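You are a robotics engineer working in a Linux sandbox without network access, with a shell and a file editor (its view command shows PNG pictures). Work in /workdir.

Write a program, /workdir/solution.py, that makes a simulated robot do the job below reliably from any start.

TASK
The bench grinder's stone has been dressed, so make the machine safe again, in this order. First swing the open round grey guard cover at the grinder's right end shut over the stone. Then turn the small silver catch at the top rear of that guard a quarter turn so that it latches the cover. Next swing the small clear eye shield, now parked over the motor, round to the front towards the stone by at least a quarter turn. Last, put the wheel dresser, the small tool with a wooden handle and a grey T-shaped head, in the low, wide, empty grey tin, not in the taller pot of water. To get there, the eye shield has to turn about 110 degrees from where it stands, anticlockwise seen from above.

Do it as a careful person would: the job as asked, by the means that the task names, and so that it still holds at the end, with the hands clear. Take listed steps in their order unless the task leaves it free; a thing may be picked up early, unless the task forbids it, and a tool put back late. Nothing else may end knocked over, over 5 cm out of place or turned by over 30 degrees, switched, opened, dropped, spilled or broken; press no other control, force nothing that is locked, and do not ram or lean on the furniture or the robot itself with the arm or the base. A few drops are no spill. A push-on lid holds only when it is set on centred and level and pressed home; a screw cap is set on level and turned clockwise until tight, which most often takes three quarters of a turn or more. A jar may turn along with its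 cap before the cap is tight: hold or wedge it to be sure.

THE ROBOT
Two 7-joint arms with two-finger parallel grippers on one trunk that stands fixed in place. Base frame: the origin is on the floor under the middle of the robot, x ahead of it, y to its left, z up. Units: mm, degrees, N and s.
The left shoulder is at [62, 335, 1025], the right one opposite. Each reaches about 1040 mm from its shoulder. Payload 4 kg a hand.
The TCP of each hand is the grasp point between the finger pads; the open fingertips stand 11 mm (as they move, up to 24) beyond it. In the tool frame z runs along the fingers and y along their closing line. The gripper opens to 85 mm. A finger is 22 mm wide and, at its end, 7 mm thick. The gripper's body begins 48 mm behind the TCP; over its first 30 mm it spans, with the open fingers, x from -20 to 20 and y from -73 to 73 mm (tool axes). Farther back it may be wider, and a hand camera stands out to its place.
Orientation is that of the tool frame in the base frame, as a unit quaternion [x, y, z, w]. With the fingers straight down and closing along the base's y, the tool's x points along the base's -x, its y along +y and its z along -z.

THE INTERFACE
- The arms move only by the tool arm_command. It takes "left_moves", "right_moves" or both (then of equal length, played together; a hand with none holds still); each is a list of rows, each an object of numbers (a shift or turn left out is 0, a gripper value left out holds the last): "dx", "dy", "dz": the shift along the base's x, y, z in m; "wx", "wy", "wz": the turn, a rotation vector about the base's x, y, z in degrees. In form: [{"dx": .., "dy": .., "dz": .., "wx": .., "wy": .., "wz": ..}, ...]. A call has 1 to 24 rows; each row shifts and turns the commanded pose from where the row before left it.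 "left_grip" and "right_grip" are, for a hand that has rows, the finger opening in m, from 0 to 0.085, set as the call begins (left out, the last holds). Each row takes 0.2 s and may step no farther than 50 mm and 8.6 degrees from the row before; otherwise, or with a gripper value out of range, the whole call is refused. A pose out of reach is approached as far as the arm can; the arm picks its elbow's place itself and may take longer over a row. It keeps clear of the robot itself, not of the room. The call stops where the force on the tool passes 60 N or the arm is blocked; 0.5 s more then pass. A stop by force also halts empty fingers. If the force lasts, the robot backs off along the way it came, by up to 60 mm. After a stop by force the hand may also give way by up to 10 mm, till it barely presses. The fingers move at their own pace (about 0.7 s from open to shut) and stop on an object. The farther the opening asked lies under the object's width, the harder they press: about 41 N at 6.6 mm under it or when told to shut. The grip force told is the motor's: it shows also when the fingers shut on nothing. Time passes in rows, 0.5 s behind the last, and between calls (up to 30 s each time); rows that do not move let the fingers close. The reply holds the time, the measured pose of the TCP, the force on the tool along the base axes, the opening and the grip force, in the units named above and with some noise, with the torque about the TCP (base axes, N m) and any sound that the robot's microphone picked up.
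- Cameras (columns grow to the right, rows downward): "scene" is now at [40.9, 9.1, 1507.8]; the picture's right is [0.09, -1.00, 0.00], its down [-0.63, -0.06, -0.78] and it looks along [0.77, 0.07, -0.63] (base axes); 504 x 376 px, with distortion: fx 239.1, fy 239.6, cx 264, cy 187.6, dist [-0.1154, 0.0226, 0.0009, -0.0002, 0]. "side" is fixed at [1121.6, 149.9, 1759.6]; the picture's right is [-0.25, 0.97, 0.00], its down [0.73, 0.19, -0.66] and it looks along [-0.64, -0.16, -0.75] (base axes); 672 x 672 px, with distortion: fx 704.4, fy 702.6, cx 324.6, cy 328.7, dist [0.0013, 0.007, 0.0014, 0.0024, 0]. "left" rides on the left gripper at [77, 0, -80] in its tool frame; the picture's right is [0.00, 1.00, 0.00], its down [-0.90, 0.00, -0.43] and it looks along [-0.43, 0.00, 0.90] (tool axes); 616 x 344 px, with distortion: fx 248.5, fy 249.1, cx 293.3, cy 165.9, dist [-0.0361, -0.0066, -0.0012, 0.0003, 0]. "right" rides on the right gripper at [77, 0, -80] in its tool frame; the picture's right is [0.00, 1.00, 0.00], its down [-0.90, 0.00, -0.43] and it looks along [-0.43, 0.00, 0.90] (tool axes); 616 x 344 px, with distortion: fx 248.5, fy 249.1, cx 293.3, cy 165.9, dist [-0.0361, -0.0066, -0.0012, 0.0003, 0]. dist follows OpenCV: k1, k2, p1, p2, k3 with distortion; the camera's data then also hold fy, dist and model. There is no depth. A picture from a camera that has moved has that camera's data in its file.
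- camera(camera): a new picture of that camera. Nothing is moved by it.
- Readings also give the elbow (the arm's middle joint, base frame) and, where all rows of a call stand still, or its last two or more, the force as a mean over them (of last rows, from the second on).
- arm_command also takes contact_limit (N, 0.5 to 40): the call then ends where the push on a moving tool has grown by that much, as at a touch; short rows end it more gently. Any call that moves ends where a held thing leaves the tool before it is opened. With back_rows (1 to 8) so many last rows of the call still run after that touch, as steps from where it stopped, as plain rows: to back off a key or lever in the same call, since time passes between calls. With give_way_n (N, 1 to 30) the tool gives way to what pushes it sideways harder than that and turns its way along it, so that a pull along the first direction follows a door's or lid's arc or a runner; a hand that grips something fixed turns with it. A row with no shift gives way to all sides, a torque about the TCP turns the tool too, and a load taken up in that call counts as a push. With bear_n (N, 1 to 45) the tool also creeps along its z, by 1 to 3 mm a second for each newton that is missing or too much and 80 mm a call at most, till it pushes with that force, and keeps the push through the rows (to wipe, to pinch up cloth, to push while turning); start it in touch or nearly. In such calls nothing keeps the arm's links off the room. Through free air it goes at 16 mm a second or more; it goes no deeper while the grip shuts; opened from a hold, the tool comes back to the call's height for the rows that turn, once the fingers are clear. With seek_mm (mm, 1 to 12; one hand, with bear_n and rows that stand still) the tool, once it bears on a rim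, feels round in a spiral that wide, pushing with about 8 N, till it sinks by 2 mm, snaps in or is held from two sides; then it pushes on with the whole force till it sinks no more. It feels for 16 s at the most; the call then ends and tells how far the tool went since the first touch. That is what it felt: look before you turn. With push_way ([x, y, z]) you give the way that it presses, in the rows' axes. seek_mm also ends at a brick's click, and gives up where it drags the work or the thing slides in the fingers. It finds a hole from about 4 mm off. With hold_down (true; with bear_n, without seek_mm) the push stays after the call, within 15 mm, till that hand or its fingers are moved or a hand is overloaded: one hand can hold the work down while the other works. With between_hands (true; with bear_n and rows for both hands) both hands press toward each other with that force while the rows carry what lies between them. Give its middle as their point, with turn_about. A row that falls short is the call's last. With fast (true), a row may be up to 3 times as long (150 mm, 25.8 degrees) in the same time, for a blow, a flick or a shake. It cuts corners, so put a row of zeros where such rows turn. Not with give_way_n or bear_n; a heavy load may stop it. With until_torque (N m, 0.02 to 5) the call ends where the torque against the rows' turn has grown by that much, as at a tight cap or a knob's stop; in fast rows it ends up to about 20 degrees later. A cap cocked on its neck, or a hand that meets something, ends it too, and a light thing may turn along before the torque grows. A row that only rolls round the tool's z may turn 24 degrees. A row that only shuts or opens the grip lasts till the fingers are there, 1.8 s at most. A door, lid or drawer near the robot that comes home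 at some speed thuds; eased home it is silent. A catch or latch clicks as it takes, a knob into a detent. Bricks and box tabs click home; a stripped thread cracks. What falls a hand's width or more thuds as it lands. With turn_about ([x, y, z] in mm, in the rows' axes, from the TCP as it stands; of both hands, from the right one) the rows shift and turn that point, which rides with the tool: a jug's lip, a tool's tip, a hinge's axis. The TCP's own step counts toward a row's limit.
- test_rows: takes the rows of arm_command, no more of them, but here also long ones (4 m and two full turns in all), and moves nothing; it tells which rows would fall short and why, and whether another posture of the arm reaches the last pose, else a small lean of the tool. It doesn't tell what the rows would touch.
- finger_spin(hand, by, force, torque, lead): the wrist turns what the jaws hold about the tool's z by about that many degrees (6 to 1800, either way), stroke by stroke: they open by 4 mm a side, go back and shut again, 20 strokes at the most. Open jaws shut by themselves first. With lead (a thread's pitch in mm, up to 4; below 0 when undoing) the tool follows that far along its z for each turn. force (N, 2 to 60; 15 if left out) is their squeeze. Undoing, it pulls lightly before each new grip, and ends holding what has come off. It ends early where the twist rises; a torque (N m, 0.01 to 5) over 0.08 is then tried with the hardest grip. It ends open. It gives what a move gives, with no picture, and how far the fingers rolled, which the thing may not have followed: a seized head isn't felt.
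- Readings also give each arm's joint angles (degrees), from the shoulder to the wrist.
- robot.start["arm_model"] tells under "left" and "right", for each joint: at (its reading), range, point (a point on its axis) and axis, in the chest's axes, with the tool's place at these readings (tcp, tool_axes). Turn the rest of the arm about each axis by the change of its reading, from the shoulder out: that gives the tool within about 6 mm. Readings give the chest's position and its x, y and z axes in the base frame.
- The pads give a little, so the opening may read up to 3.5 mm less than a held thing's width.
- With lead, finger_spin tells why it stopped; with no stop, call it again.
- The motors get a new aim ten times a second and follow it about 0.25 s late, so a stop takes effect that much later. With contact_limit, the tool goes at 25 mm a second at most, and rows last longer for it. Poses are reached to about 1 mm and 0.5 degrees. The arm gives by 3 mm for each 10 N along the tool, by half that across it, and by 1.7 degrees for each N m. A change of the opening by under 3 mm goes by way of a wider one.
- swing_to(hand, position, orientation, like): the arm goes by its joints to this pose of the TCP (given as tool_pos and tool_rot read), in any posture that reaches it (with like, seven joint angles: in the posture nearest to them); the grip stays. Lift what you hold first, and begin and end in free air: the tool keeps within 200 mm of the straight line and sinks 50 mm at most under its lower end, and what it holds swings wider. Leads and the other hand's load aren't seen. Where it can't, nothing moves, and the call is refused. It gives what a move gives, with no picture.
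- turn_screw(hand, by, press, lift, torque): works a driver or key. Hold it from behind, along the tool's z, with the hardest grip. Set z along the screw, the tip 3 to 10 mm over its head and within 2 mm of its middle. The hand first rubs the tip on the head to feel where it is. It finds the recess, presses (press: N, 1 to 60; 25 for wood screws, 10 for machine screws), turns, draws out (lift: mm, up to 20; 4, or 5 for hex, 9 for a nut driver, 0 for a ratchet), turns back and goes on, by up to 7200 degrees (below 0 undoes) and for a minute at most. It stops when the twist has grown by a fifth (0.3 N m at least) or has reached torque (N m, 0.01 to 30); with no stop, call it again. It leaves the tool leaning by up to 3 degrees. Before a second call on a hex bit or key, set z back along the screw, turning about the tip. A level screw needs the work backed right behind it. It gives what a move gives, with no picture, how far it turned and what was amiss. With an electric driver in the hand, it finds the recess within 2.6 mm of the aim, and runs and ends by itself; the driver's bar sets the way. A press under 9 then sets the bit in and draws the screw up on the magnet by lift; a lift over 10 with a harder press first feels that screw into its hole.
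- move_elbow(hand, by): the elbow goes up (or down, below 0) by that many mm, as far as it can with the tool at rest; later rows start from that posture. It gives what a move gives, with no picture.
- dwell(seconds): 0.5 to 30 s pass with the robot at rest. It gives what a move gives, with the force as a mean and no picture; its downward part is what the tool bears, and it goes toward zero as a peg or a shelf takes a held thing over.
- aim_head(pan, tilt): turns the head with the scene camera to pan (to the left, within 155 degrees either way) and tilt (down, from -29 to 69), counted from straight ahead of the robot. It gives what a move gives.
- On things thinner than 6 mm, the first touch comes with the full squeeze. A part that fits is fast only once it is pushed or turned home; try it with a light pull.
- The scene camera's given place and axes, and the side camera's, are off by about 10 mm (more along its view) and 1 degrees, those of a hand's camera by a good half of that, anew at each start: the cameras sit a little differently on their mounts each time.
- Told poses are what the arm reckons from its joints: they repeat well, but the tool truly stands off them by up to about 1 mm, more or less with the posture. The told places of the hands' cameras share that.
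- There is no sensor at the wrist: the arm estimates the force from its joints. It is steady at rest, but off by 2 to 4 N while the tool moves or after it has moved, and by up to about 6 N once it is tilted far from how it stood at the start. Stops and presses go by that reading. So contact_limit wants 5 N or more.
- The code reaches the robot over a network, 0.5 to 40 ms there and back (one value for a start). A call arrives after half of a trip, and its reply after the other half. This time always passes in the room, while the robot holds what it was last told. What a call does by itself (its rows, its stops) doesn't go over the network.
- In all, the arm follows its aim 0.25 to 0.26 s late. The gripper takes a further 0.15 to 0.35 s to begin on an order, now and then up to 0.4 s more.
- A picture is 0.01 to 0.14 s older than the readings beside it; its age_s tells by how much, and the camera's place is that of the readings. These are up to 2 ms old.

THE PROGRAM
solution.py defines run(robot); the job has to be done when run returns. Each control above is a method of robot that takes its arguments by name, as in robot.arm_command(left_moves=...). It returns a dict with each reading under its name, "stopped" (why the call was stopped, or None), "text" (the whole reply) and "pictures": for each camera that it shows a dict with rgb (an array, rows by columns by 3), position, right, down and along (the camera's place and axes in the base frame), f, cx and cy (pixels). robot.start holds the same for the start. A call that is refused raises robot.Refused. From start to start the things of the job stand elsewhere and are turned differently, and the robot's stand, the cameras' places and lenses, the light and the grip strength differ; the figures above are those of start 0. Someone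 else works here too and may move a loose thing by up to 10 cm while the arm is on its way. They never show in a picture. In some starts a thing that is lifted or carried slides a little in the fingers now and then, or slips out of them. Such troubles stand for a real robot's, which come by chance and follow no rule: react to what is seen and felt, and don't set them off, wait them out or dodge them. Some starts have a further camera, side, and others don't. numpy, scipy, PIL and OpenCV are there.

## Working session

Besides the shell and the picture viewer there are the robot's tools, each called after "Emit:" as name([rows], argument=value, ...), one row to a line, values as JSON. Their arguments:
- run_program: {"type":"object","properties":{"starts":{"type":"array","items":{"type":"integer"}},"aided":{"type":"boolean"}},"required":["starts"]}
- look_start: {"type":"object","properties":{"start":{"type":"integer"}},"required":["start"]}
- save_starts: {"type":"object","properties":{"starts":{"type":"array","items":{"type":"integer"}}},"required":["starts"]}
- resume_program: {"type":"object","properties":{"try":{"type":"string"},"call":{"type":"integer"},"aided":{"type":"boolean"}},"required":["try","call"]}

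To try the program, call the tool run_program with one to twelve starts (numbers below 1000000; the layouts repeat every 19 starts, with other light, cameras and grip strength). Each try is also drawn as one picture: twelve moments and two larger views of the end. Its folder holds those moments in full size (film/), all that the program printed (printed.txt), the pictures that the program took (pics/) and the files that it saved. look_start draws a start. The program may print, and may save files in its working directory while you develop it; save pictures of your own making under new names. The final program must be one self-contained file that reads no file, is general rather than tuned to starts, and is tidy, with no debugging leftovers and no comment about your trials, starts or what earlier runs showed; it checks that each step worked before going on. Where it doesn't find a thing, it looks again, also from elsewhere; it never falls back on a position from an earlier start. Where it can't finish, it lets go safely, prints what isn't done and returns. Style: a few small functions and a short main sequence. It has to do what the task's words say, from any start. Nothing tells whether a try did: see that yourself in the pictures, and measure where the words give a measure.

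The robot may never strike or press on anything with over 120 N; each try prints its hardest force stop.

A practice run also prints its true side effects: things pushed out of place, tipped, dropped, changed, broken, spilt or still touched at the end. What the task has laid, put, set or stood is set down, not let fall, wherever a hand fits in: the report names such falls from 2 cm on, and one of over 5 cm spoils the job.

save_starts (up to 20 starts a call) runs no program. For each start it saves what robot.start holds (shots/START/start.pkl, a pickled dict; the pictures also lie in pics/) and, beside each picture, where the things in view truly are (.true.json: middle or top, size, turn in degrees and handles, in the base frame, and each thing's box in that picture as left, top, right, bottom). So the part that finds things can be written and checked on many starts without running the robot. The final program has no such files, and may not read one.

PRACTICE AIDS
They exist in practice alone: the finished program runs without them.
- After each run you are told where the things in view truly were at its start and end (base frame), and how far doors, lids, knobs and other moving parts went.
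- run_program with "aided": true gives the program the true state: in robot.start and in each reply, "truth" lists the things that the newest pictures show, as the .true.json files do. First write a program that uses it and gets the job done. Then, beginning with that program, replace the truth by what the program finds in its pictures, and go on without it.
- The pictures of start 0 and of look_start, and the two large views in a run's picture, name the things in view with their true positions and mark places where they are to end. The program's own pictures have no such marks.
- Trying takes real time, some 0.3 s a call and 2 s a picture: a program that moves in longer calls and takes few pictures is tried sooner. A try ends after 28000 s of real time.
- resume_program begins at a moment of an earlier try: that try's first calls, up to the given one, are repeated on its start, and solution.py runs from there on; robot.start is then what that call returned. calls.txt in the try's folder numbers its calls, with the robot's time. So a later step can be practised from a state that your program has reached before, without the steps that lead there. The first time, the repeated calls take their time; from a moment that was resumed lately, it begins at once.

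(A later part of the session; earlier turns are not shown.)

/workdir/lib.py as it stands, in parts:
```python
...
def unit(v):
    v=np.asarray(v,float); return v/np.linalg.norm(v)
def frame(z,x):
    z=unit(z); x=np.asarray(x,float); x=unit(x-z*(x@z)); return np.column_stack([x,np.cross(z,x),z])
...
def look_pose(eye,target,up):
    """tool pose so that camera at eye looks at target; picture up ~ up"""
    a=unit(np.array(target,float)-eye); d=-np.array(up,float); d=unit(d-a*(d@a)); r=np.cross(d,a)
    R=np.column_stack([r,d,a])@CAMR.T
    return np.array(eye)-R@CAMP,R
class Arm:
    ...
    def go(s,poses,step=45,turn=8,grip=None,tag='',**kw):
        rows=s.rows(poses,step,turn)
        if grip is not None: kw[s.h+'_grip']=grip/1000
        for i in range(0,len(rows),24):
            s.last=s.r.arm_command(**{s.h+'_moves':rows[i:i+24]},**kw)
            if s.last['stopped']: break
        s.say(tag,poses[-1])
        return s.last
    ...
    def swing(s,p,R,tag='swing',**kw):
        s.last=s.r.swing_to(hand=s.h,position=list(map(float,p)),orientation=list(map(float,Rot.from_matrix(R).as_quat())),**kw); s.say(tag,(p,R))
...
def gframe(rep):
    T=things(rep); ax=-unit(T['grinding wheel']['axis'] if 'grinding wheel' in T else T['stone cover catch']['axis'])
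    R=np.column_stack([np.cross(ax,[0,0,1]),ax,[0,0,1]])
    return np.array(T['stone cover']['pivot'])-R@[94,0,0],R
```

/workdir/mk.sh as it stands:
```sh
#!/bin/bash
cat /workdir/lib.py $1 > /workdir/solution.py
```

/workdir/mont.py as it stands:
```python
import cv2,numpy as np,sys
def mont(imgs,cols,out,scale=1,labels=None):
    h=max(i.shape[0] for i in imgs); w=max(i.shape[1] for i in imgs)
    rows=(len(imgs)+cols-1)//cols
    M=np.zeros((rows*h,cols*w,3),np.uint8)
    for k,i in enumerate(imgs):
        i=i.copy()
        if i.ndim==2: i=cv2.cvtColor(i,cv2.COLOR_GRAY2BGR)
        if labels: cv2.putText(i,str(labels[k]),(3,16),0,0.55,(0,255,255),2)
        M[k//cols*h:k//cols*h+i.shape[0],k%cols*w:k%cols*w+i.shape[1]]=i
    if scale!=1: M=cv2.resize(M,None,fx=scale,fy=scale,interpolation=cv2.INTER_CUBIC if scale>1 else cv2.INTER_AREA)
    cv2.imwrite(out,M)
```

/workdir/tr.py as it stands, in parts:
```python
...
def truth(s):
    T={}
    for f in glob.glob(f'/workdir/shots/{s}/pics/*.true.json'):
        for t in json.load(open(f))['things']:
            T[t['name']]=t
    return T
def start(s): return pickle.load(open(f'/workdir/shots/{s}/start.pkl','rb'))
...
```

Emit:
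run_program(starts=[0], aided=true)

```text
start 0: the program ran to its end; ended at 15 s after 14 calls; force stops 0; side effects: none; picture: runs/002_start0/film.png
truly, at the start (base frame, mm): stone cover middle [560.0, -68.0, 975.0], turned to 85.0 degrees (shut 0.0, open 85.0); stone cover catch middle [533.0, 14.0, 1054.0], turned to 90.0 degrees (shut 0.0, open 90.0); eye shield middle [463.0, 114.0, 1087.0], turned to 0.0 degrees (shut 0.0, open 125.0); wheel dresser middle [486.0, -275.0, 869.0], turned 60.0 degrees; drain tin middle [823.0, -96.0, 891.0], turned -90.0 degrees; tool rest middle [379.0, 61.0, 966.0], slid to 0.0 (shut 0.0, open 16.0); tool rest wing nut middle [392.0, 84.0, 942.0], turned to 0.0 degrees (shut 0.0, open 180.0); grinding wheel middle [469.0, 47.0, 975.0], turned to 0.0 degrees (shut 0.0, open 360.0); wire wheel cover catch middle [524.0, 333.0, 1052.0], turned to 0.0 degrees (shut 0.0, open 90.0); wire wheel middle [469.0, 294.0, 975.0], turned to 0.0 degrees (shut 0.0, open 360.0); grinder switch middle [406.0, 172.0, 897.0], turned to -13.0 degrees (shut -13.0, open 13.0); wire wheel cover middle [478.0, 330.0, 978.0], turned to 0.0 degrees (shut 0.0, open 85.0); plaited rope middle [626.0, 154.0, 982.0]; plaited rope middle [621.0, 108.0, 971.0]; plaited rope middle [650.0, 135.0, 986.0]; left bit case catch middle [694.0, 122.0, 983.0], turned to -0.0 degrees (shut 0.0, open 70.0)
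truly, at the end (base frame, mm): stone cover middle [560.0, -68.0, 975.0], turned to 85.0 degrees (shut 0.0, open 85.0); stone cover catch middle [533.0, 14.0, 1054.0], turned to 90.0 degrees (shut 0.0, open 90.0); eye shield middle [463.0, 114.0, 1087.0], turned to 0.0 degrees (shut 0.0, open 125.0); wheel dresser middle [486.0, -275.0, 869.0], turned 60.0 degrees; drain tin middle [823.0, -96.0, 891.0], turned -90.0 degrees; tool rest middle [379.0, 61.0, 966.0], slid to 0.0 (shut 0.0, open 16.0); grinding wheel middle [469.0, 47.0, 975.0], turned to 0.0 degrees (shut 0.0, open 360.0); tool rest wing nut middle [392.0, 84.0, 942.0], turned to 0.0 degrees (shut 0.0, open 180.0); plaited rope middle [621.0, 108.0, 971.0]; grinder switch middle [406.0, 172.0, 897.0], turned to -13.0 degrees (shut -13.0, open 13.0); wire wheel cover catch middle [524.0, 333.0, 1052.0], turned to 0.0 degrees (shut 0.0, open 90.0); plaited rope middle [626.0, 154.0, 982.0]; plaited rope middle [650.0, 135.0, 986.0]; wire wheel cover middle [478.0, 330.0, 978.0], turned to 0.0 degrees (shut 0.0, open 85.0); wire wheel middle [469.0, 294.0, 975.0], turned to 0.0 degrees (shut 0.0, open 360.0); right bit case catch middle [701.0, 70.0, 983.0], turned to -0.0 degrees (shut 0.0, open 70.0)
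truly, parts that move: stone cover turns from 0 (shut) to 85 (open) degrees: 85 at the start, 85 to 85 on the way, 85 at the end; stone cover catch turns from 0 (shut) to 90 (open) degrees: 90 at the start, 90 to 90 on the way, 90 at the end; eye shield turns from 0 (shut) to 125 (open) degrees: 0 at the start, 0 to 0 on the way, 0 at the end; tool rest slides from 0 (shut) to 16 (open) mm: 0 at the start, 0 to 0 on the way, 0 at the end; tool rest wing nut turns from 0 (shut) to 180 (open) degrees: 0 at the start, 0 to 0 on the way, 0 at the end; grinding wheel turns from 0 (shut) to 360 (open) degrees: 0 at the start, 0 to 0 on the way, 0 at the end; wire wheel cover catch turns from 0 (shut) to 90 (open) degrees: 0 at the start, 0 to 0 on the way, 0 at the end; wire wheel turns from 0 (shut) to 360 (open) degrees: 0 at the start, 0 to 0 on the way, 0 at the end
 None ['right hand out of reach, approached as far as the arm can: row 4 (row 4: joint 6 at its end (1 is at the shoulder); short by 15.0 mm and 1.0 degrees)', "right joints allow a turn about the tool's z of: [320.0, -40.0]"] {' cover': 85.0, ' catch': 90.0, 'shield': 0.0}
[]
G [ 44.84784176  39.63042034 198.88058639] [-0.34338546  0.08904504 -0.93497295]
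 5.6 [ 468.   -14.7 1216.8] err 98.1 15.2 F [-0.8, -0.6, -0.5] T [0.18, -0.1, -0.07] w 85.1 0.0 q [ 28  35 -15  27  -1 118 140] None ['right hand out of reach, approached as far as the arm can: row 1 (row 1: joint 6 at its end (1 is at the shoulder); short by 31.0 mm and 5.0 degrees)', "right joints allow a turn about the tool's z of: [320.0, -40.0]"] {' cover': 85.0, ' catch': 90.0, 'shield': 0.0}
[]
G [ 40.          -6.36254807 186.9658549 ] [ 0.          0.08657369 -0.99625399]
 8.1 [4.8890e+02 8.0000e-01 1.1847e+03] err 33.4 41.1 F [-0.5, -0.1, 0.1] T [0.03, -0.17, -0.08] w 85.1 0.1 q [ 20  44 -68  28  42 118 176] None ['right hand out of reach, approached as far as the arm can: row 7 (row 7: joint 6, 7 at its end (1 is at the shoulder); short by 4.0 mm and 4.0 degrees)', "right joints allow a turn about the tool's z of: [360.0, 0.0]"] {' cover': 85.0, ' catch': 90.0, 'shield': 0.0}
[]
G [ 40.         -89.53567428 148.73756423] [ 0.          0.64643836 -0.76297737]
 10.2 [ 503.2  -50.  1139.6] err 25.1 14.8 F [-0.7, -0.4, -0.3] T [0.1, 0.0, -0.05] w 85.1 0.0 q [  -3   76 -147   74   85  117  175] None ['right hand out of reach, approached as far as the arm can: row 6 (row 6: joint 6, 7 at its end (1 is at the shoulder); short by 12.0 mm and 7.0 degrees)', "right joints allow a turn about the tool's z of: [360.0, 0.0]"] {' cover': 85.0, ' catch': 90.0, 'shield': 0.0}
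[]
G [ -17.10580956 -129.23898013  108.77169404] [ 0.07648888  0.95502844 -0.28650853]
 13.1 [ 450.4 -108.7 1083.9] err 1.6 0.3 F [0.3, -0.6, -0.7] T [-0.17, 0.29, 0.18] w 85.1 0.0 q [ -37  105 -140  115   71   68   99] None ["right joints allow a turn about the tool's z of: [360.0, -80.0]"] {' cover': 85.0, ' catch': 90.0, 'shield': 0.0}
[]
G [-71.17911645 -31.79310083 164.51653905] [ 0.39478355  0.63786817 -0.66127692]
 14.9 [ 398.4  -10.9 1139.2] err 0.7 0.3 F [0.6, -1.2, -1.4] T [0.03, 0.03, 0.02] w 85.1 0.0 q [ -23   59 -131  114   81   76   80] None ["right joints allow a turn about the tool's z of: [350.0, -90.0]"] {' cover': 85.0, ' catch': 90.0, 'shield': 0.0}
[]
dict_keys(['stopped', 'text', 'taken', 'truth', 'pictures']) taken
```

```bash
cd /workdir; ls -R runs/002_start0 | head -60; head -8 runs/002_start0/printed.txt; python3 -c "
from mont import *
import glob
f=sorted(glob.glob('runs/002_start0/pics/*right.png'))[-6:]
mont([cv2.imread(x) for x in f],2,'v/a.png',1.3,[x[-13:] for x in f])"
```

```text
runs/002_start0:
calls.txt
film
film.png
pics
printed.txt
solution.py

runs/002_start0/film:
00_0s.png
01_0s.png
02_6s.png
03_6s.png
04_6s.png
05_13s.png
06_13s.png
07_15s.png
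08_15s.png
09_15s.png
10_15s.png
11_15s.png

runs/002_start0/pics:
000_left.json
000_left.png
000_right.json
000_right.png
000_scene.json
000_scene.png
000_side.json
000_side.png
003_right.json
003_right.png
006_right.json
006_right.png
008_right.json
008_right.png
010_right.json
010_right.png
013_right.json
013_right.png
015_right.json
015_right.png
016_scene.json
016_scene.png
[469.  21. 975.] [[ 1. -0.  0.]
 [ 0.  1.  0.]
 [-0. -0.  1.]]
 3.1 [ 310.5  376.9 1275.7] err 77.7 0.1 F [1.3, 0.5, -0.1] T [-0.25, 0.01, -0.07] w 85.1 0.2 q [ 64 -11  56  68  10 118 176] None ['left hand out of reach, approached as far as the arm can: row 6 (row 6: joint 6, 7 at its end (1 is at the shoulder); short by 34.0 mm and 0.0 degrees)', "left joints allow a turn about the tool's z of: [0.0, -360.0]"] {' cover': 85.0, ' catch': 90.0, 'shield': 0.0}
G [  9.16406715 -27.27003933 244.07276548] [-0.09372094  0.14590488 -0.98485794]
 4.9 [ 467.8  -16.2 1218.5] err 14.4 0.9 F [-1.2, -0.2, -1.0] T [0.24, -0.14, -0.17] w 85.1 0.1 q [ 28  35 -15  27   0 118 140] None ['right hand out of reach, approached as far as the arm can: row 4 (row 4: joint 6 at its end (1 is at the shoulder); short by 15.0 mm and 1.0 degrees)', "right joints allow a turn about the tool's z of: [320.0, -40.0]"] {' cover': 85.0, ' catch': 90.0, 'shield': 0.0}
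[]
G [ 44.84784176  39.63042034 198.88058639] [-0.34338546  0.08904504 -0.93497295]
```

View /workdir/v/a.png

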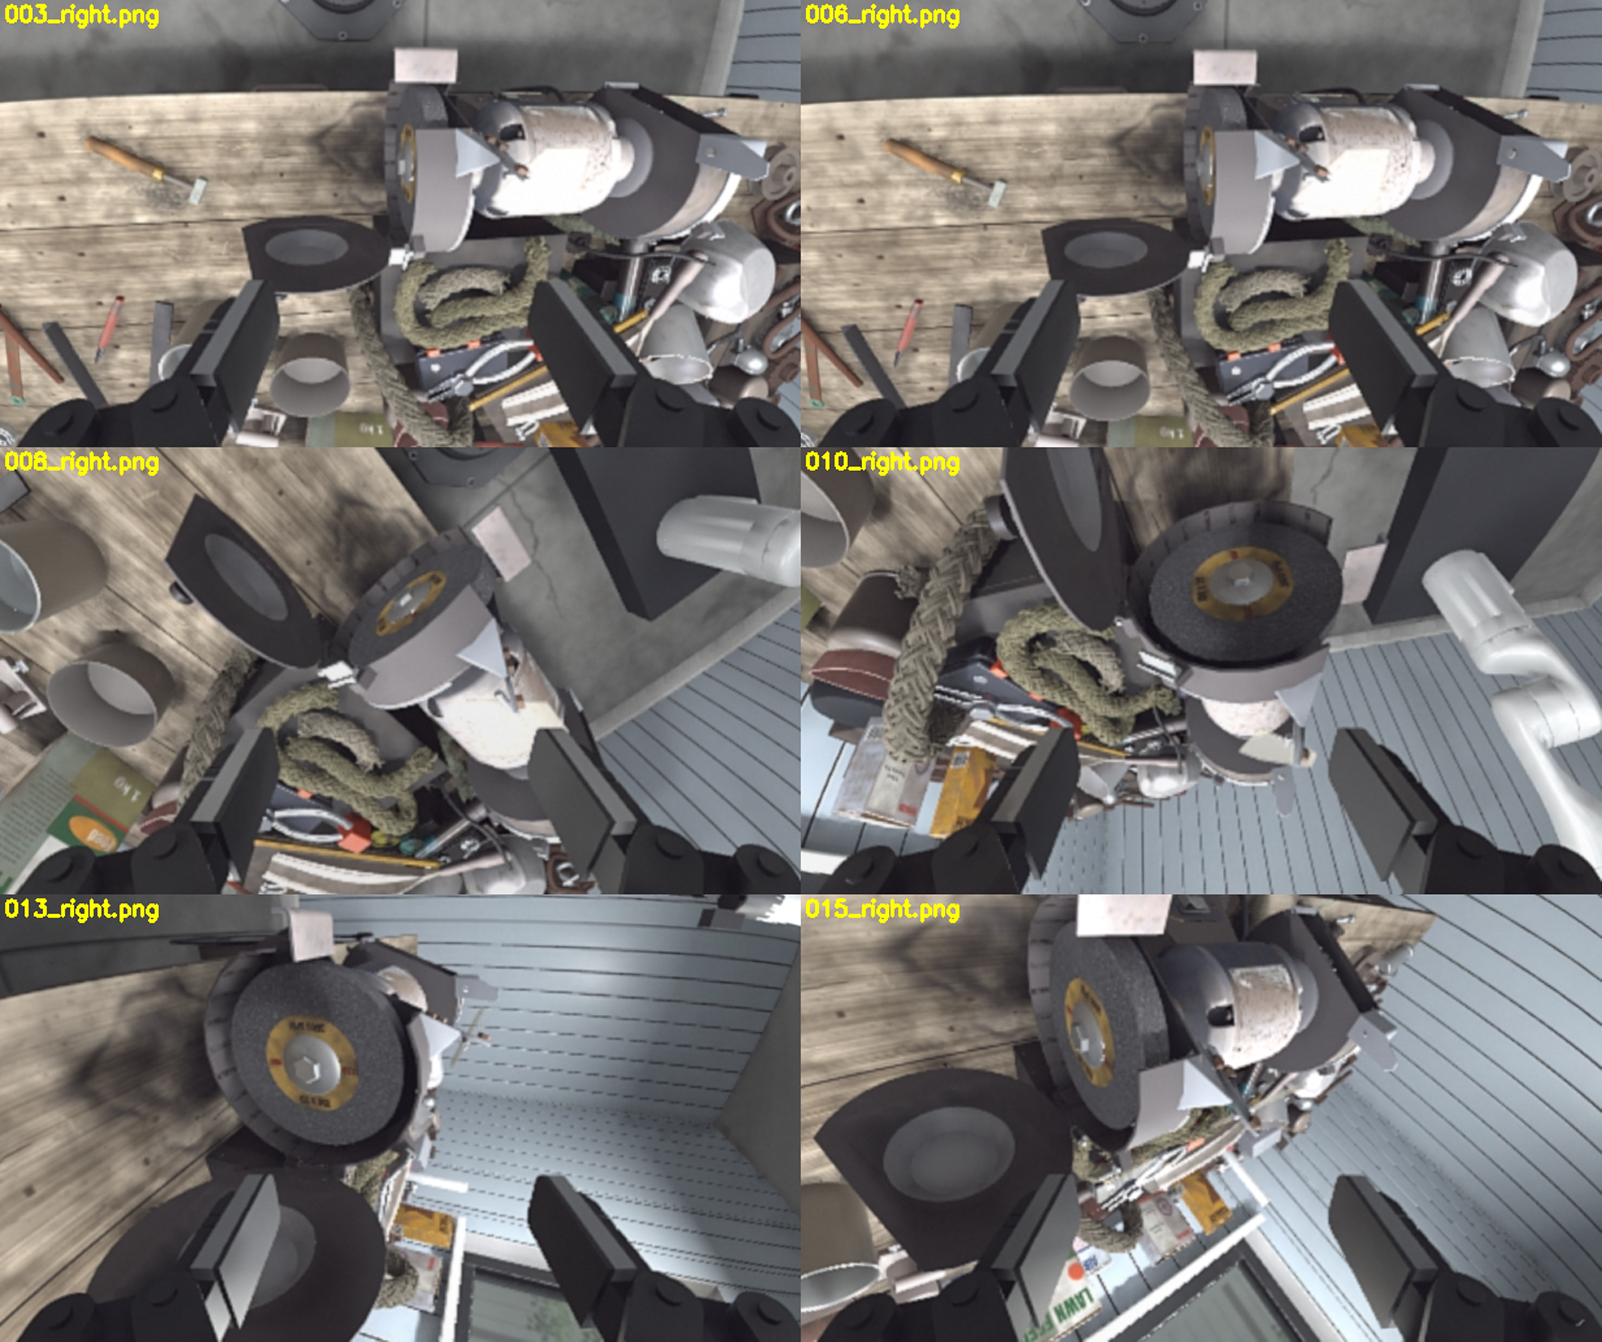

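```bash
cd /workdir; cat runs/002_start0/calls.txt | cut -c1-200 | head -5; cat >> lib.py <<'E'
class Kin:
    def __init__(s,start,hand):
        m=start['arm_model'][hand]; C=np.array(start['chest axes']).T; c=np.array(start['chest position'])
        s.at=np.array(m['at']); s.lo,s.hi=np.array(m['range']).T
        s.pt=np.array(m['point'])@C.T+c; s.ax=np.array([unit(C@a) for a in m['axis']])
        s.tcp=C@m['tcp']+c; s.R=C@np.array(m['tool_axes']).T
    def fk(s,q):
        turns=Rot.from_rotvec(s.ax*np.radians(q-s.at)[:,None]).as_matrix()
        R=np.eye(3);t=np.zeros(3);pts=[];axs=[]
        for p,a,T in zip(s.pt,s.ax,turns):
            pts.append(R@p+t);axs.append(R@a)
            t=t+R@(p-T@p);R=R@T
        return R@s.tcp+t,R@s.R,np.array(pts),np.array(axs)
    def ik(s,p,R,q,free=(0,1,3,4,5,6)):
        q=np.array(q,float); free=list(free)
        for _ in range(60):
            a,A,pts,axs=s.fk(q)
            e=np.r_[(p-a)/300,Rot.from_matrix(R@A.T).as_rotvec()]
            if np.linalg.norm(e)<1e-3: break
            J=np.c_[np.cross(axs,a-pts)/300,axs].T[:,free]
            d=np.degrees(J.T@np.linalg.solve(J@J.T+1e-3*np.eye(6),e))
            q[free]+=d*min(1,20/abs(d).max()); q[3]=max(q[3],2)
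        q=(q+180)%360-180
        return q,np.linalg.norm(e)<2e-3 and np.all(q>=s.lo) and np.all(q<=s.hi)
    def up(s,p,R):
        q=s.at.copy(); q[2]=0; q[4]=0; q[5]=70
        best=None
        for q7 in (0,120,-120):
            q[6]=q7; r,ok=s.ik(p,R,q)
            if best is None or (ok,-abs(r[4]))>(best[1],-abs(best[0][4])): best=(r,ok)
        return best
E
cat > e2.py <<'E'
VL=[((-20,95,260),(-10,90,113),(1,0,0)),
    ((-150,95,215),(-10,90,110),(0,0,1)),
    ((-170,90,150),(-10,90,150),(0,0,1)),
    ((-90,200,240),(-10,90,113),(0,0,1)),
    ((-10,220,250),(-10,80,113),(0,0,1)),
    ((-30,40,270),(10,40,100),(1,0,0)),
    ]
VR=[((-120,-230,200),(0,0,40),(0,0,1)),
    ((-200,-150,130),(0,0,30),(0,0,1)),
    ((0,-200,180),(0,0,60),(0,0,1)),
    ((40,-110,200),(50,0,100),(0,0,1)),
    ((-20,-90,220),(-10,80,130),(0,0,1)),
    ((0,-150,300),(250,-150,-100),(0,0,1)),
    ((150,-170,300),(300,-150,-100),(1,0,0)),
    ((250,-200,250),(300,-150,-100),(1,0,0)),
    ((150,-350,200),(300,-150,-100),(0,0,1)),
    ((40,-300,150),(20,-300,-100),(1,0,0)),
    ((40,-300,60),(20,-300,-100),(1,0,0)),
    ]
def run(robot):
    O,G=gframe(robot.start)
    P=lambda *v:O+G@np.array(v,float)
    for h,V in (('left',VL),('right',VR)):
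        A=Arm(robot,h);K=Kin(robot.start,h)
        for e,t,u in V:
            p,R=look_pose(P(*e),P(*t),G@u)
            q,ok=K.up(p,R)
            print('G',np.round(G.T@(p-O)),np.round(R[:,2],2),np.round(q),ok)
            if not hasattr(robot,'camera'): continue
            try: A.swing(p,R,like=list(map(float,q)))
            except robot.Refused as ex: print('REF',ex); continue
            robot.camera(camera=h)
        p,R=np.array([330,450 if h=='left' else -450,1200]),frame((1,0,-1),(1,0,1))
        q,ok=K.up(p,R); print(q,ok)
        if hasattr(robot,'camera'):
            if h=='right': A.go([(A.pos+[0,0,150],A.rot)])
            print(robot.test_rows(**{h+'_moves':[dict(dx=.3),dict(dx=.5),dict(wz=300)]}))
            A.swing(p,R,like=list(map(float,q)))
    if hasattr(robot,'camera'): robot.camera(camera='scene')
E
./mk.sh e2.py; cat > dry.py <<'E'
import sys,tr,solution
class R: pass
r=R(); s=int(sys.argv[1]); r.start=tr.start(s); r.start['truth']=list(tr.truth(s).values())
solution.run(r)
E
python3 dry.py 0
```

```text
1 3.1 s arm_command
2 4.9 s arm_command
3 4.9 s camera
4 5.6 s arm_command
5 5.7 s camera
G [-48.  91. 153.] [ 0.49 -0.03 -0.87] [ 45.  -2.   0. 101.  22.  60. -53.] True
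G [-87.  93. 124.] [ 0.98 -0.03 -0.2 ] [ 84.   9.   0. 144. -88. -76.  27.] True
G [-65.  90. 115.] [0.9  0.   0.43] [ 73.  59.   0. 146.  94. 120. 152.] False
G [-59. 157. 142.] [ 0.56 -0.77 -0.3 ] [-26.  -2.   0. 140. -85.  71. 136.] True
G [-10. 169. 151.] [ 0.   -0.95 -0.32] [-21.  24.   0. 102. -62.  95. 130.] True
G [-40.  40. 159.] [ 0.63  0.   -0.78] [ 57.   2.   0. 101.  37.  60. -71.] True
[-67.51770948 -25.89422244   0.         113.09918385 -42.25182925
  76.36846074  71.73636102] True
G [ -87. -167.  115.] [ 0.46  0.88 -0.11] [-27.  17.   0. 149. -89.  84. 165.] False
G [-132.  -99.   58.] [0.8  0.6  0.06] [ 73.  95.   0. 177.  77. 144.  77.] False
G [   0. -128.   96.] [ 0.   1.  -0.1] [-12.  36.   0. 111. -77.  92. 148.] True
G [ 45. -56. 103.] [ 0.09  0.95 -0.29] [ -0.  29.   0. 106. -82.  75. 134.] True
G [-15. -13. 140.] [ 0.06  1.   -0.04] [  4.  29.   0. 118.  85. -84. -33.] True
G [  26. -150.  192.] [ 0.84  0.   -0.54] [ 49.  -4.   0. 115.  64.  45. -87.] True
G [ 154. -164.  189.] [ 0.72  0.03 -0.69] [ 27.  10.   0.  91.  28.  39. -44.] True
G [ 230. -185.  142.] [ 0.55  0.12 -0.83] [ 15.  24.   0.  72.   2.  49. -19.] True
G [ 174. -318.   97.] [ 0.55  0.73 -0.42] [-25.  29.   0.  98. -76.  66. 122.] True
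G [  -3. -300.   48.] [ 0.36  0.   -0.93] [ 10.   2.   0. 113.   5.  44. -12.] True
G [  -8. -300.  -40.] [ 0.32  0.   -0.95] [  9.  10.   0. 122.   6.  30. -14.] True
[-67.45787477 -25.85240446   0.         113.08578257 -42.23510465
  76.31539516  71.7318755 ] True
```

```bash
cd /workdir; python3 - <<'E'
s=open('e2.py').read()
s=s.replace("    ((-170,90,150),(-10,90,150),(0,0,1)),\n","").replace("((-120,-230,200),(0,0,40),(0,0,1))","((-90,-210,240),(0,0,30),(0,0,1))").replace("    ((-200,-150,130),(0,0,30),(0,0,1)),\n","").replace("((0,-200,180),(0,0,60)","((0,-200,195),(0,0,60)").replace("((40,-110,200),(50,0,100)","((40,-110,220),(50,0,100)").replace("(-20,-90,220),(-10,80,130)","(-20,-90,230),(-10,80,130)")
open('e2.py','w').write(s)
E
./mk.sh e2.py; python3 dry.py 0 | grep -c False
```

```text
0
```

Emit:
run_program(starts=[0], aided=true)

```text
start 0: the program ran to its end; ended at 76 s after 35 calls; force stops 4, the hardest at 71 N; side effects: grinder shield is still touched; picture: runs/003_start0/film.png
truly, at the start (base frame, mm): stone cover middle [560.0, -68.0, 975.0], turned to 85.0 degrees (shut 0.0, open 85.0); stone cover catch middle [533.0, 14.0, 1054.0], turned to 90.0 degrees (shut 0.0, open 90.0); eye shield middle [463.0, 114.0, 1087.0], turned to 0.0 degrees (shut 0.0, open 125.0); wheel dresser middle [486.0, -275.0, 869.0], turned 60.0 degrees; drain tin middle [823.0, -96.0, 891.0], turned -90.0 degrees; tool rest middle [379.0, 61.0, 966.0], slid to 0.0 (shut 0.0, open 16.0); tool rest wing nut middle [392.0, 84.0, 942.0], turned to 0.0 degrees (shut 0.0, open 180.0); grinding wheel middle [469.0, 47.0, 975.0], turned to 0.0 degrees (shut 0.0, open 360.0); wire wheel cover catch middle [524.0, 333.0, 1052.0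], turned to 0.0 degrees (shut 0.0, open 90.0); wire wheel middle [469.0, 294.0, 975.0], turned to 0.0 degrees (shut 0.0, open 360.0); grinder switch middle [406.0, 172.0, 897.0], turned to -13.0 degrees (shut -13.0, open 13.0); wire wheel cover middle [478.0, 330.0, 978.0], turned to 0.0 degrees (shut 0.0, open 85.0); plaited rope middle [626.0, 154.0, 982.0]; plaited rope middle [621.0, 108.0, 971.0]; plaited rope middle [650.0, 135.0, 986.0]; left bit case catch middle [694.0, 122.0, 983.0], turned to -0.0 degrees (shut 0.0, open 70.0)
truly, at the end (base frame, mm): stone cover middle [560.0, -68.0, 975.0], turned to 85.0 degrees (shut 0.0, open 85.0); stone cover catch middle [533.0, 14.0, 1054.0], turned to 90.0 degrees (shut 0.0, open 90.0); eye shield middle [463.0, 114.0, 1087.0], turned to -0.0 degrees (shut 0.0, open 125.0); wheel dresser middle [486.0, -275.0, 869.0], turned 60.0 degrees; drain tin middle [823.0, -96.0, 891.0], turned -90.0 degrees; grinding wheel middle [469.0, 47.0, 975.0], turned to 0.0 degrees (shut 0.0, open 360.0); tool rest middle [379.0, 61.0, 966.0], slid to 0.0 (shut 0.0, open 16.0); tool rest wing nut middle [392.0, 84.0, 942.0], turned to 0.0 degrees (shut 0.0, open 180.0); grinder switch middle [406.0, 172.0, 897.0], turned to -13.0 degrees (shut -13.0, open 13.0); plaited rope middle [621.0, 108.0, 971.0]; plaited rope middle [626.0, 154.0, 982.0]; plaited rope middle [650.0, 135.0, 986.0]; upturned wooden box middle [659.0, 129.0, 910.0], turned -90.0 degrees; right bit case catch middle [701.0, 70.0, 983.0], turned to -0.0 degrees (shut 0.0, open 70.0); left bit case catch middle [694.0, 122.0, 983.0], turned to -0.0 degrees (shut 0.0, open 70.0); wire wheel cover catch middle [524.0, 333.0, 1052.0], turned to 0.0 degrees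 (shut 0.0, open 90.0)
truly, parts that move: stone cover turns from 0 (shut) to 85 (open) degrees: 85 at the start, 85 to 85 on the way, 85 at the end; stone cover catch turns from 0 (shut) to 90 (open) degrees: 90 at the start, 90 to 90 on the way, 90 at the end; eye shield turns from 0 (shut) to 125 (open) degrees: 0 at the start, 0 to 0 on the way, -0 at the end; tool rest slides from 0 (shut) to 16 (open) mm: 0 at the start, 0 to 0 on the way, 0 at the end; tool rest wing nut turns from 0 (shut) to 180 (open) degrees: 0 at the start, 0 to 0 on the way, 0 at the end; grinding wheel turns from 0 (shut) to 360 (open) degrees: 0 at the start, 0 to 0 on the way, 0 at the end; wire wheel cover catch turns from 0 (shut) to 90 (open) degrees: 0 at the start, 0 to 0 on the way, 0 at the end; wire wheel turns from 0 (shut) to 360 (open) degrees: 0 at the start, 0 to 0 on the way, 0 at the end
size': [142.0, 36.0, 18.0], 'yaw': 60.0, 'tilt': 0, 'foot_top_z': [860.0, 878.0]}, {'name': 'drain tin', 'centre': [823.0, -96.0, 891.0], 'size': [124.0, 121.0, 62.0], 'yaw': -90.0, 'tilt': 0, 'foot_top_z': [860.0, 922.0]}, {'name': 'grinding wheel', 'centre': [469.0, 47.0, 975.0], 'moves': 'turns', 'axis': [0.0, -1.0, 0.0], 'pivot': [469.0, 170.0, 975.0], 'now': 0.0, 'shut_open': [0.0, 360.0]}, {'name': 'tool rest', 'centre': [379.0, 61.0, 966.0], 'handles': [[366.0, 49.0, 974.0]], 'moves': 'slides', 'axis': [-1.0, 0.0, 0.0], 'now': 0.0, 'shut_open': [0.0, 16.0]}, {'name': 'tool rest wing nut', 'centre': [392.0, 84.0, 942.0], 'handles': [[392.0, 87.0, 942.0]], 'moves': 'turns', 'axis': [0.0, 1.0, 0.0], 'pivot': [392.0, 78.0, 942.0], 'now': 0.0, 'shut_open': [0.0, 180.0]}, {'name': 'grinder switch', 'centre': [406.0, 172.0, 897.0], 'moves': 'turns', 'axis': [0.3, 0.0, 0.95], 'pivot': [407.0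, 172.0, 895.0], 'now': -13.0, 'shut_open': [-13.0, 13.0]}, {'name': 'plaited rope', 'centre': [621.0, 108.0, 971.0], 'corners': [[638.0, 63.0, 971.0], [626.0, 156.0, 971.0], [626.0, 156.0, 971.0], [638.0, 63.0, 971.0]], 'top_z': 971.0}, {'name': 'plaited rope', 'centre': [626.0, 154.0, 982.0], 'corners': [[673.0, 76.0, 974.0], [601.0, 202.0, 976.0], [569.0, 187.0, 988.0], [673.0, 76.0, 974.0]], 'top_z': 994.0}, {'name': 'plaited rope', 'centre': [650.0, 135.0, 986.0], 'corners': [[646.0, 238.0, 1003.0], [640.0, 246.0, 991.0], [588.0, 60.0, 971.0], [674.0, 43.0, 983.0]], 'top_z': 1008.0}, {'name': 'wire wheel', 'centre': [469.0, 294.0, 975.0], 'moves': 'turns', 'axis': [0.0, -1.0, 0.0], 'pivot': [469.0, 294.0, 975.0], 'now': 0.0, 'shut_open': [0.0, 360.0]}, {'name': 'upturned wooden box', 'centre': [659.0, 129.0, 910.0], 'size': [240.0, 183.0, 100.0], 'yaw': -90.0, 'tilt': 0, 'foot_top_z': [860.0, 960.0]}, {'name': 'right bit case catch', 'centre': [701.0, 70.0, 983.0], 'handles': [[699.0, 70.0, 971.0]], 'moves': 'turns', 'axis': [-0.14, 0.99, 0.0], 'pivot': [704.0, 71.0, 993.0], 'now': -0.0, 'shut_open': [0.0, 70.0]}, {'name': 'left bit case catch', 'centre': [694.0, 122.0, 983.0], 'handles': [[692.0, 121.0, 971.0]], 'moves': 'turns', 'axis': [-0.14, 0.99, 0.0], 'pivot': [696.0, 122.0, 993.0], 'now': -0.0, 'shut_open': [0.0, 70.0]}], 'pictures': {}}
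swing 76.3 [ 329.6 -450.3 1200.6] err 0.8 0.2 F [0.3, -1.5, 1.0] T [0.09, 0.16, 0.17] w 85.1 0.0 q [-69 -26   0 113 -43  77  73] None ['stops so far: 4, the hardest at 71 N'] {' cover': 85.0, ' catch': 90.0, 'shield': -0.0}
```

```bash
cd /workdir; grep -v "^G" runs/003_start0/printed.txt | cut -c1-420 | sed "s/{' cover.*//"; grep "'text'" runs/003_start0/printed.txt | sed "s/'truth'.*//"; cat > show.py <<'E'
from mont import *
import glob,sys
f=sorted(x for x in glob.glob(f'runs/{sys.argv[1]}*/pics/*{sys.argv[2]}.png') if '/000_' not in x)
if len(sys.argv)>5: f=f[eval('slice(%s)'%sys.argv[5])]
mont([cv2.imread(x) for x in f],int(sys.argv[3]),'v/a.png',float(sys.argv[4]),[x.split('/')[-1][:-4] for x in f])
E
python3 show.py 003 left 2 1.3
```

```text
swing 10.8 [ 421.1  112.4 1127.6] err 0.1 0.3 F [0.5, 1.6, 0.1] T [-0.23, -0.03, -0.21] w 85.1 0.1 q [ 30  -2 -13 100  21  60 -51] None [] 
swing 18.4 [ 382.   113.6 1098.7] err 0.3 0.2 F [-1.3, 2.2, -0.4] T [-0.13, -0.19, -0.58] w 85.1 0.0 q [ 82   9  -2 144 -88 -77  27] None [] 
swing 21.9 [ 412.1   56.6 1057.1] err 135.7 39.2 F [-6.3, 5.7, 3.1] T [-0.4, -0.14, -0.25] w 85.1 0.2 q [ 65   3  -2 136 -84 -46  68] stopped (left hand): the force on the tool passed its limit at 70 N (the readings are from after the stop); the commanded pose is now the measured one ['stops so far: 1, the hardest at 70 N', 'stopped (left hand): the force on the tool passed its limit at 70 N (the readings are from af
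swing 23.8 [ 416.2   60.  1057.5] err 153.4 71.8 F [-4.1, 4.8, 2.8] T [-0.14, -0.17, -0.24] w 86.1 2.3 q [ 64   3  -2 134 -87 -44  74] stopped (left hand): the force on the tool passed its limit at 71 N (the readings are from after the stop); the commanded pose is now the measured one ['stops so far: 2, the hardest at 71 N', 'stopped (left hand): the force on the tool passed its limit at 71 N (the readings are from a
swing 26.1 [ 418.1   53.3 1066.2] err 69.5 27.4 F [-4.7, 6.2, 1.5] T [-0.36, -0.09, -0.39] w 85.1 0.0 q [ 63   3  -3 132 -91 -44  64] stopped (left hand): the force on the tool passed its limit at 60 N (the readings are from after the stop); the commanded pose is now the measured one ['stops so far: 3, the hardest at 71 N', 'stopped (left hand): the force on the tool passed its limit at 60 N (the readings are from af
[-67.51770948 -25.89422244   0.         113.09918385 -42.25182925
  76.36846074  71.73636102] True
{'stopped': None, 'text': 'left hand would fall short: row 2, 3 (row 2: joint 4 at its end (1 is at the shoulder); short by 227.0 mm and 0.0 degrees; no clear posture reaches the last pose from here)', 'left hand would fall short': 'row 2, 3 (row 2: joint 4 at its end (1 is at the shoulder); short by 227.0 mm and 0.0 degrees; no clear posture reaches the last pose from here)', 'truth': [{'name': 'stone cover', 'centr
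swing 28.5 [ 436.8   56.8 1075.1] err 426.2 21.1 F [-3.9, 4.7, 0.4] T [-0.36, 0.16, -0.28] w 85.5 0.3 q [ 46  -1  -9 132 -85 -30  59] stopped (left hand): the force on the tool passed its limit at 67 N (the readings are from after the stop); the commanded pose is now the measured one ['stops so far: 4, the hardest at 71 N', 'stopped (left hand): the force on the tool passed its limit at 67 N (the readings are from af
swing 33.2 [ 399.6 -139.6 1118. ] err 0.6 0.3 F [0.6, -2.1, -1.6] T [0.05, 0.07, 0.16] w 85.1 0.1 q [-14   4   6 135 -81  76 137] None ['stops so far: 4, the hardest at 71 N'] 
swing 35.3 [ 468.6 -111.  1081.7] err 0.6 0.1 F [0.3, -0.6, -1.1] T [0.22, 0.03, -0.05] w 85.1 0.1 q [-13  33  -1 110 -75  90 144] None ['stops so far: 4, the hardest at 71 N'] 
swing 37.0 [ 513.   -43.3 1094.3] err 0.7 0.2 F [-0.7, -1.4, -1.3] T [0.07, -0.02, -0.2] w 85.1 0.1 q [ -1  26  -1 103 -75  72 125] None ['stops so far: 4, the hardest at 71 N'] 
REF it found no way there; nothing moved
swing 48.4 [ 494.9 -129.1 1166.9] err 0.3 0.3 F [0.8, -1.4, 0.5] T [0.18, -0.1, 0.23] w 85.1 0.0 q [ 43  -4  -6 114  63  44 -86] None ['stops so far: 4, the hardest at 71 N'] 
swing 51.3 [ 623.4 -143.8 1164.1] err 0.4 0.2 F [-0.1, -1.9, -1.2] T [0.03, -0.33, 0.24] w 85.1 0.3 q [ 28  10   1  91  28  39 -44] None ['stops so far: 4, the hardest at 71 N'] 
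swing 53.3 [ 699.  -163.9 1117.1] err 0.4 0.2 F [-0.6, -1.5, -1.1] T [0.19, -0.2, 0.16] w 85.1 0.1 q [ 15  24  -1  72   3  49 -19] None ['stops so far: 4, the hardest at 71 N'] 
swing 61.1 [ 643.3 -296.5 1072.2] err 0.6 0.3 F [0.0, -0.1, -1.8] T [0.17, -0.18, -0.05] w 85.1 0.1 q [-26  29  -1  98 -75  66 121] None ['stops so far: 4, the hardest at 71 N'] 
swing 68.6 [ 465.7 -279.3 1022.9] err 0.3 0.2 F [-0.7, -1.1, -0.7] T [0.07, -0.3, 0.04] w 85.1 0.1 q [ 13   2   4 113   4  44 -12] None ['stops so far: 4, the hardest at 71 N'] 
swing 70.0 [ 460.8 -279.4  934.8] err 0.5 0.3 F [-0.2, -1.2, -0.3] T [0.18, -0.1, 0.09] w 85.1 0.0 q [ 13  10   4 122   5  30 -13] None ['stops so far: 4, the hardest at 71 N'] 
[-67.45787477 -25.85240446   0.         113.08578257 -42.23510465
  76.31539516  71.7318755 ] True
 71.4 [ 461.1 -279.  1085.1] err 0.6 0.2 F [-1.1, -1.3, -2.0] T [0.19, -0.09, -0.06] w 85.1 0.0 q [ 12   0   3 102   4  59 -11] None ["right joints allow a turn about the tool's z of: [160.0, -180.0]", 'stops so far: 4, the hardest at 71 N'] 
{'stopped': None, 'text': 'right hand would fall short: row 2, 3 (row 2: joint 4 at its end (1 is at the shoulder); short by 460.0 mm and 0.0 degrees; no clear posture reaches the last pose from here)', 'right hand would fall short': 'row 2, 3 (row 2: joint 4 at its end (1 is at the shoulder); short by 460.0 mm and 0.0 degrees; no clear posture reaches the last pose from here)', 'truth': [{'name': 'stone cover', 'cen
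swing 76.3 [ 329.6 -450.3 1200.6] err 0.8 0.2 F [0.3, -1.5, 1.0] T [0.09, 0.16, 0.17] w 85.1 0.0 q [-69 -26   0 113 -43  77  73] None ['stops so far: 4, the hardest at 71 N'] 
{'stopped': None, 'text': 'left hand would fall short: row 2, 3 (row 2: joint 4 at its end (1 is at the shoulder); short by 227.0 mm and 0.0 degrees; no clear posture reaches the last pose from here)', 'left hand would fall short': 'row 2, 3 (row 2: joint 4 at its end (1 is at the shoulder); short by 227.0 mm and 0.0 degrees; no clear posture reaches the last pose from here)', 
{'stopped': None, 'text': 'right hand would fall short: row 2, 3 (row 2: joint 4 at its end (1 is at the shoulder); short by 460.0 mm and 0.0 degrees; no clear posture reaches the last pose from here)', 'right hand would fall short': 'row 2, 3 (row 2: joint 4 at its end (1 is at the shoulder); short by 460.0 mm and 0.0 degrees; no clear posture reaches the last pose from here)', 
```

View /workdir/v/a.png

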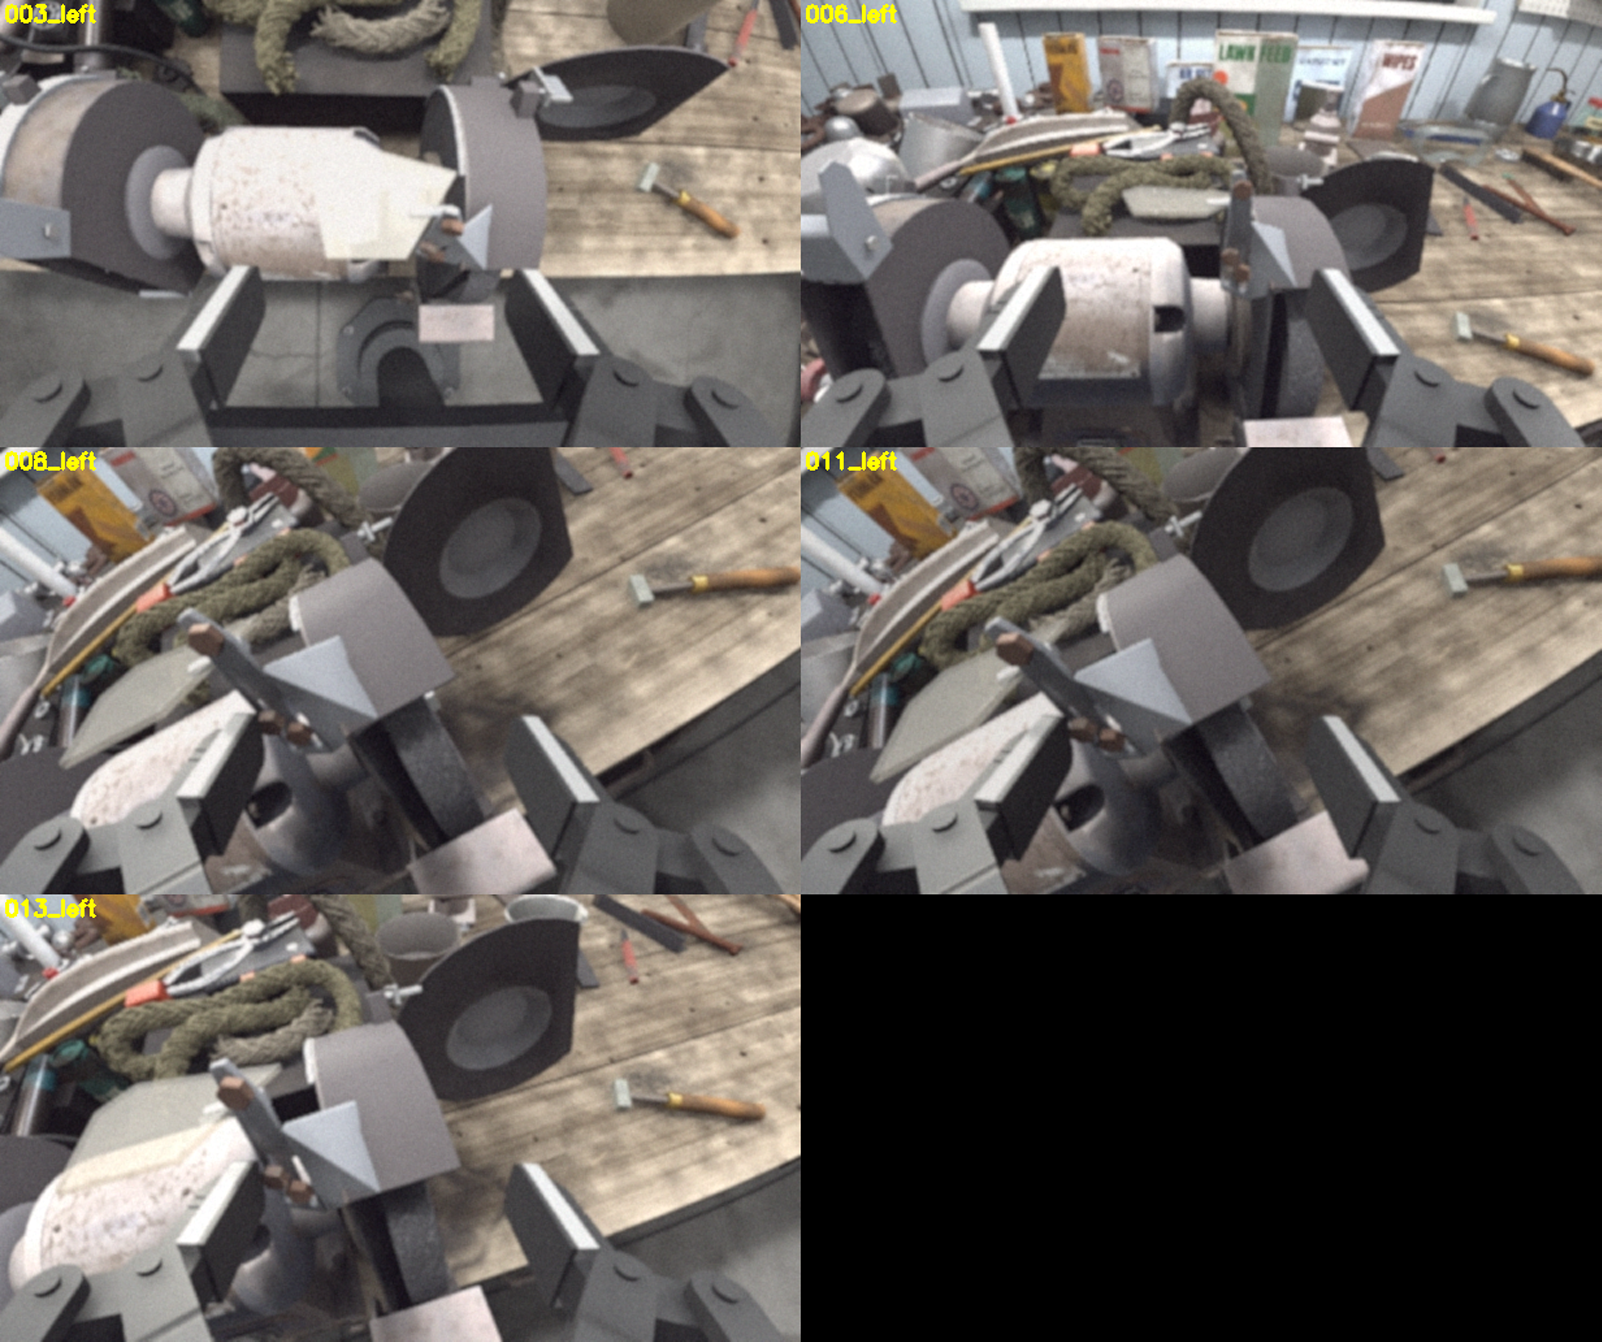

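```bash
cd /workdir; python3 show.py 003 right 3 1.0
```

```text
(no output)
```

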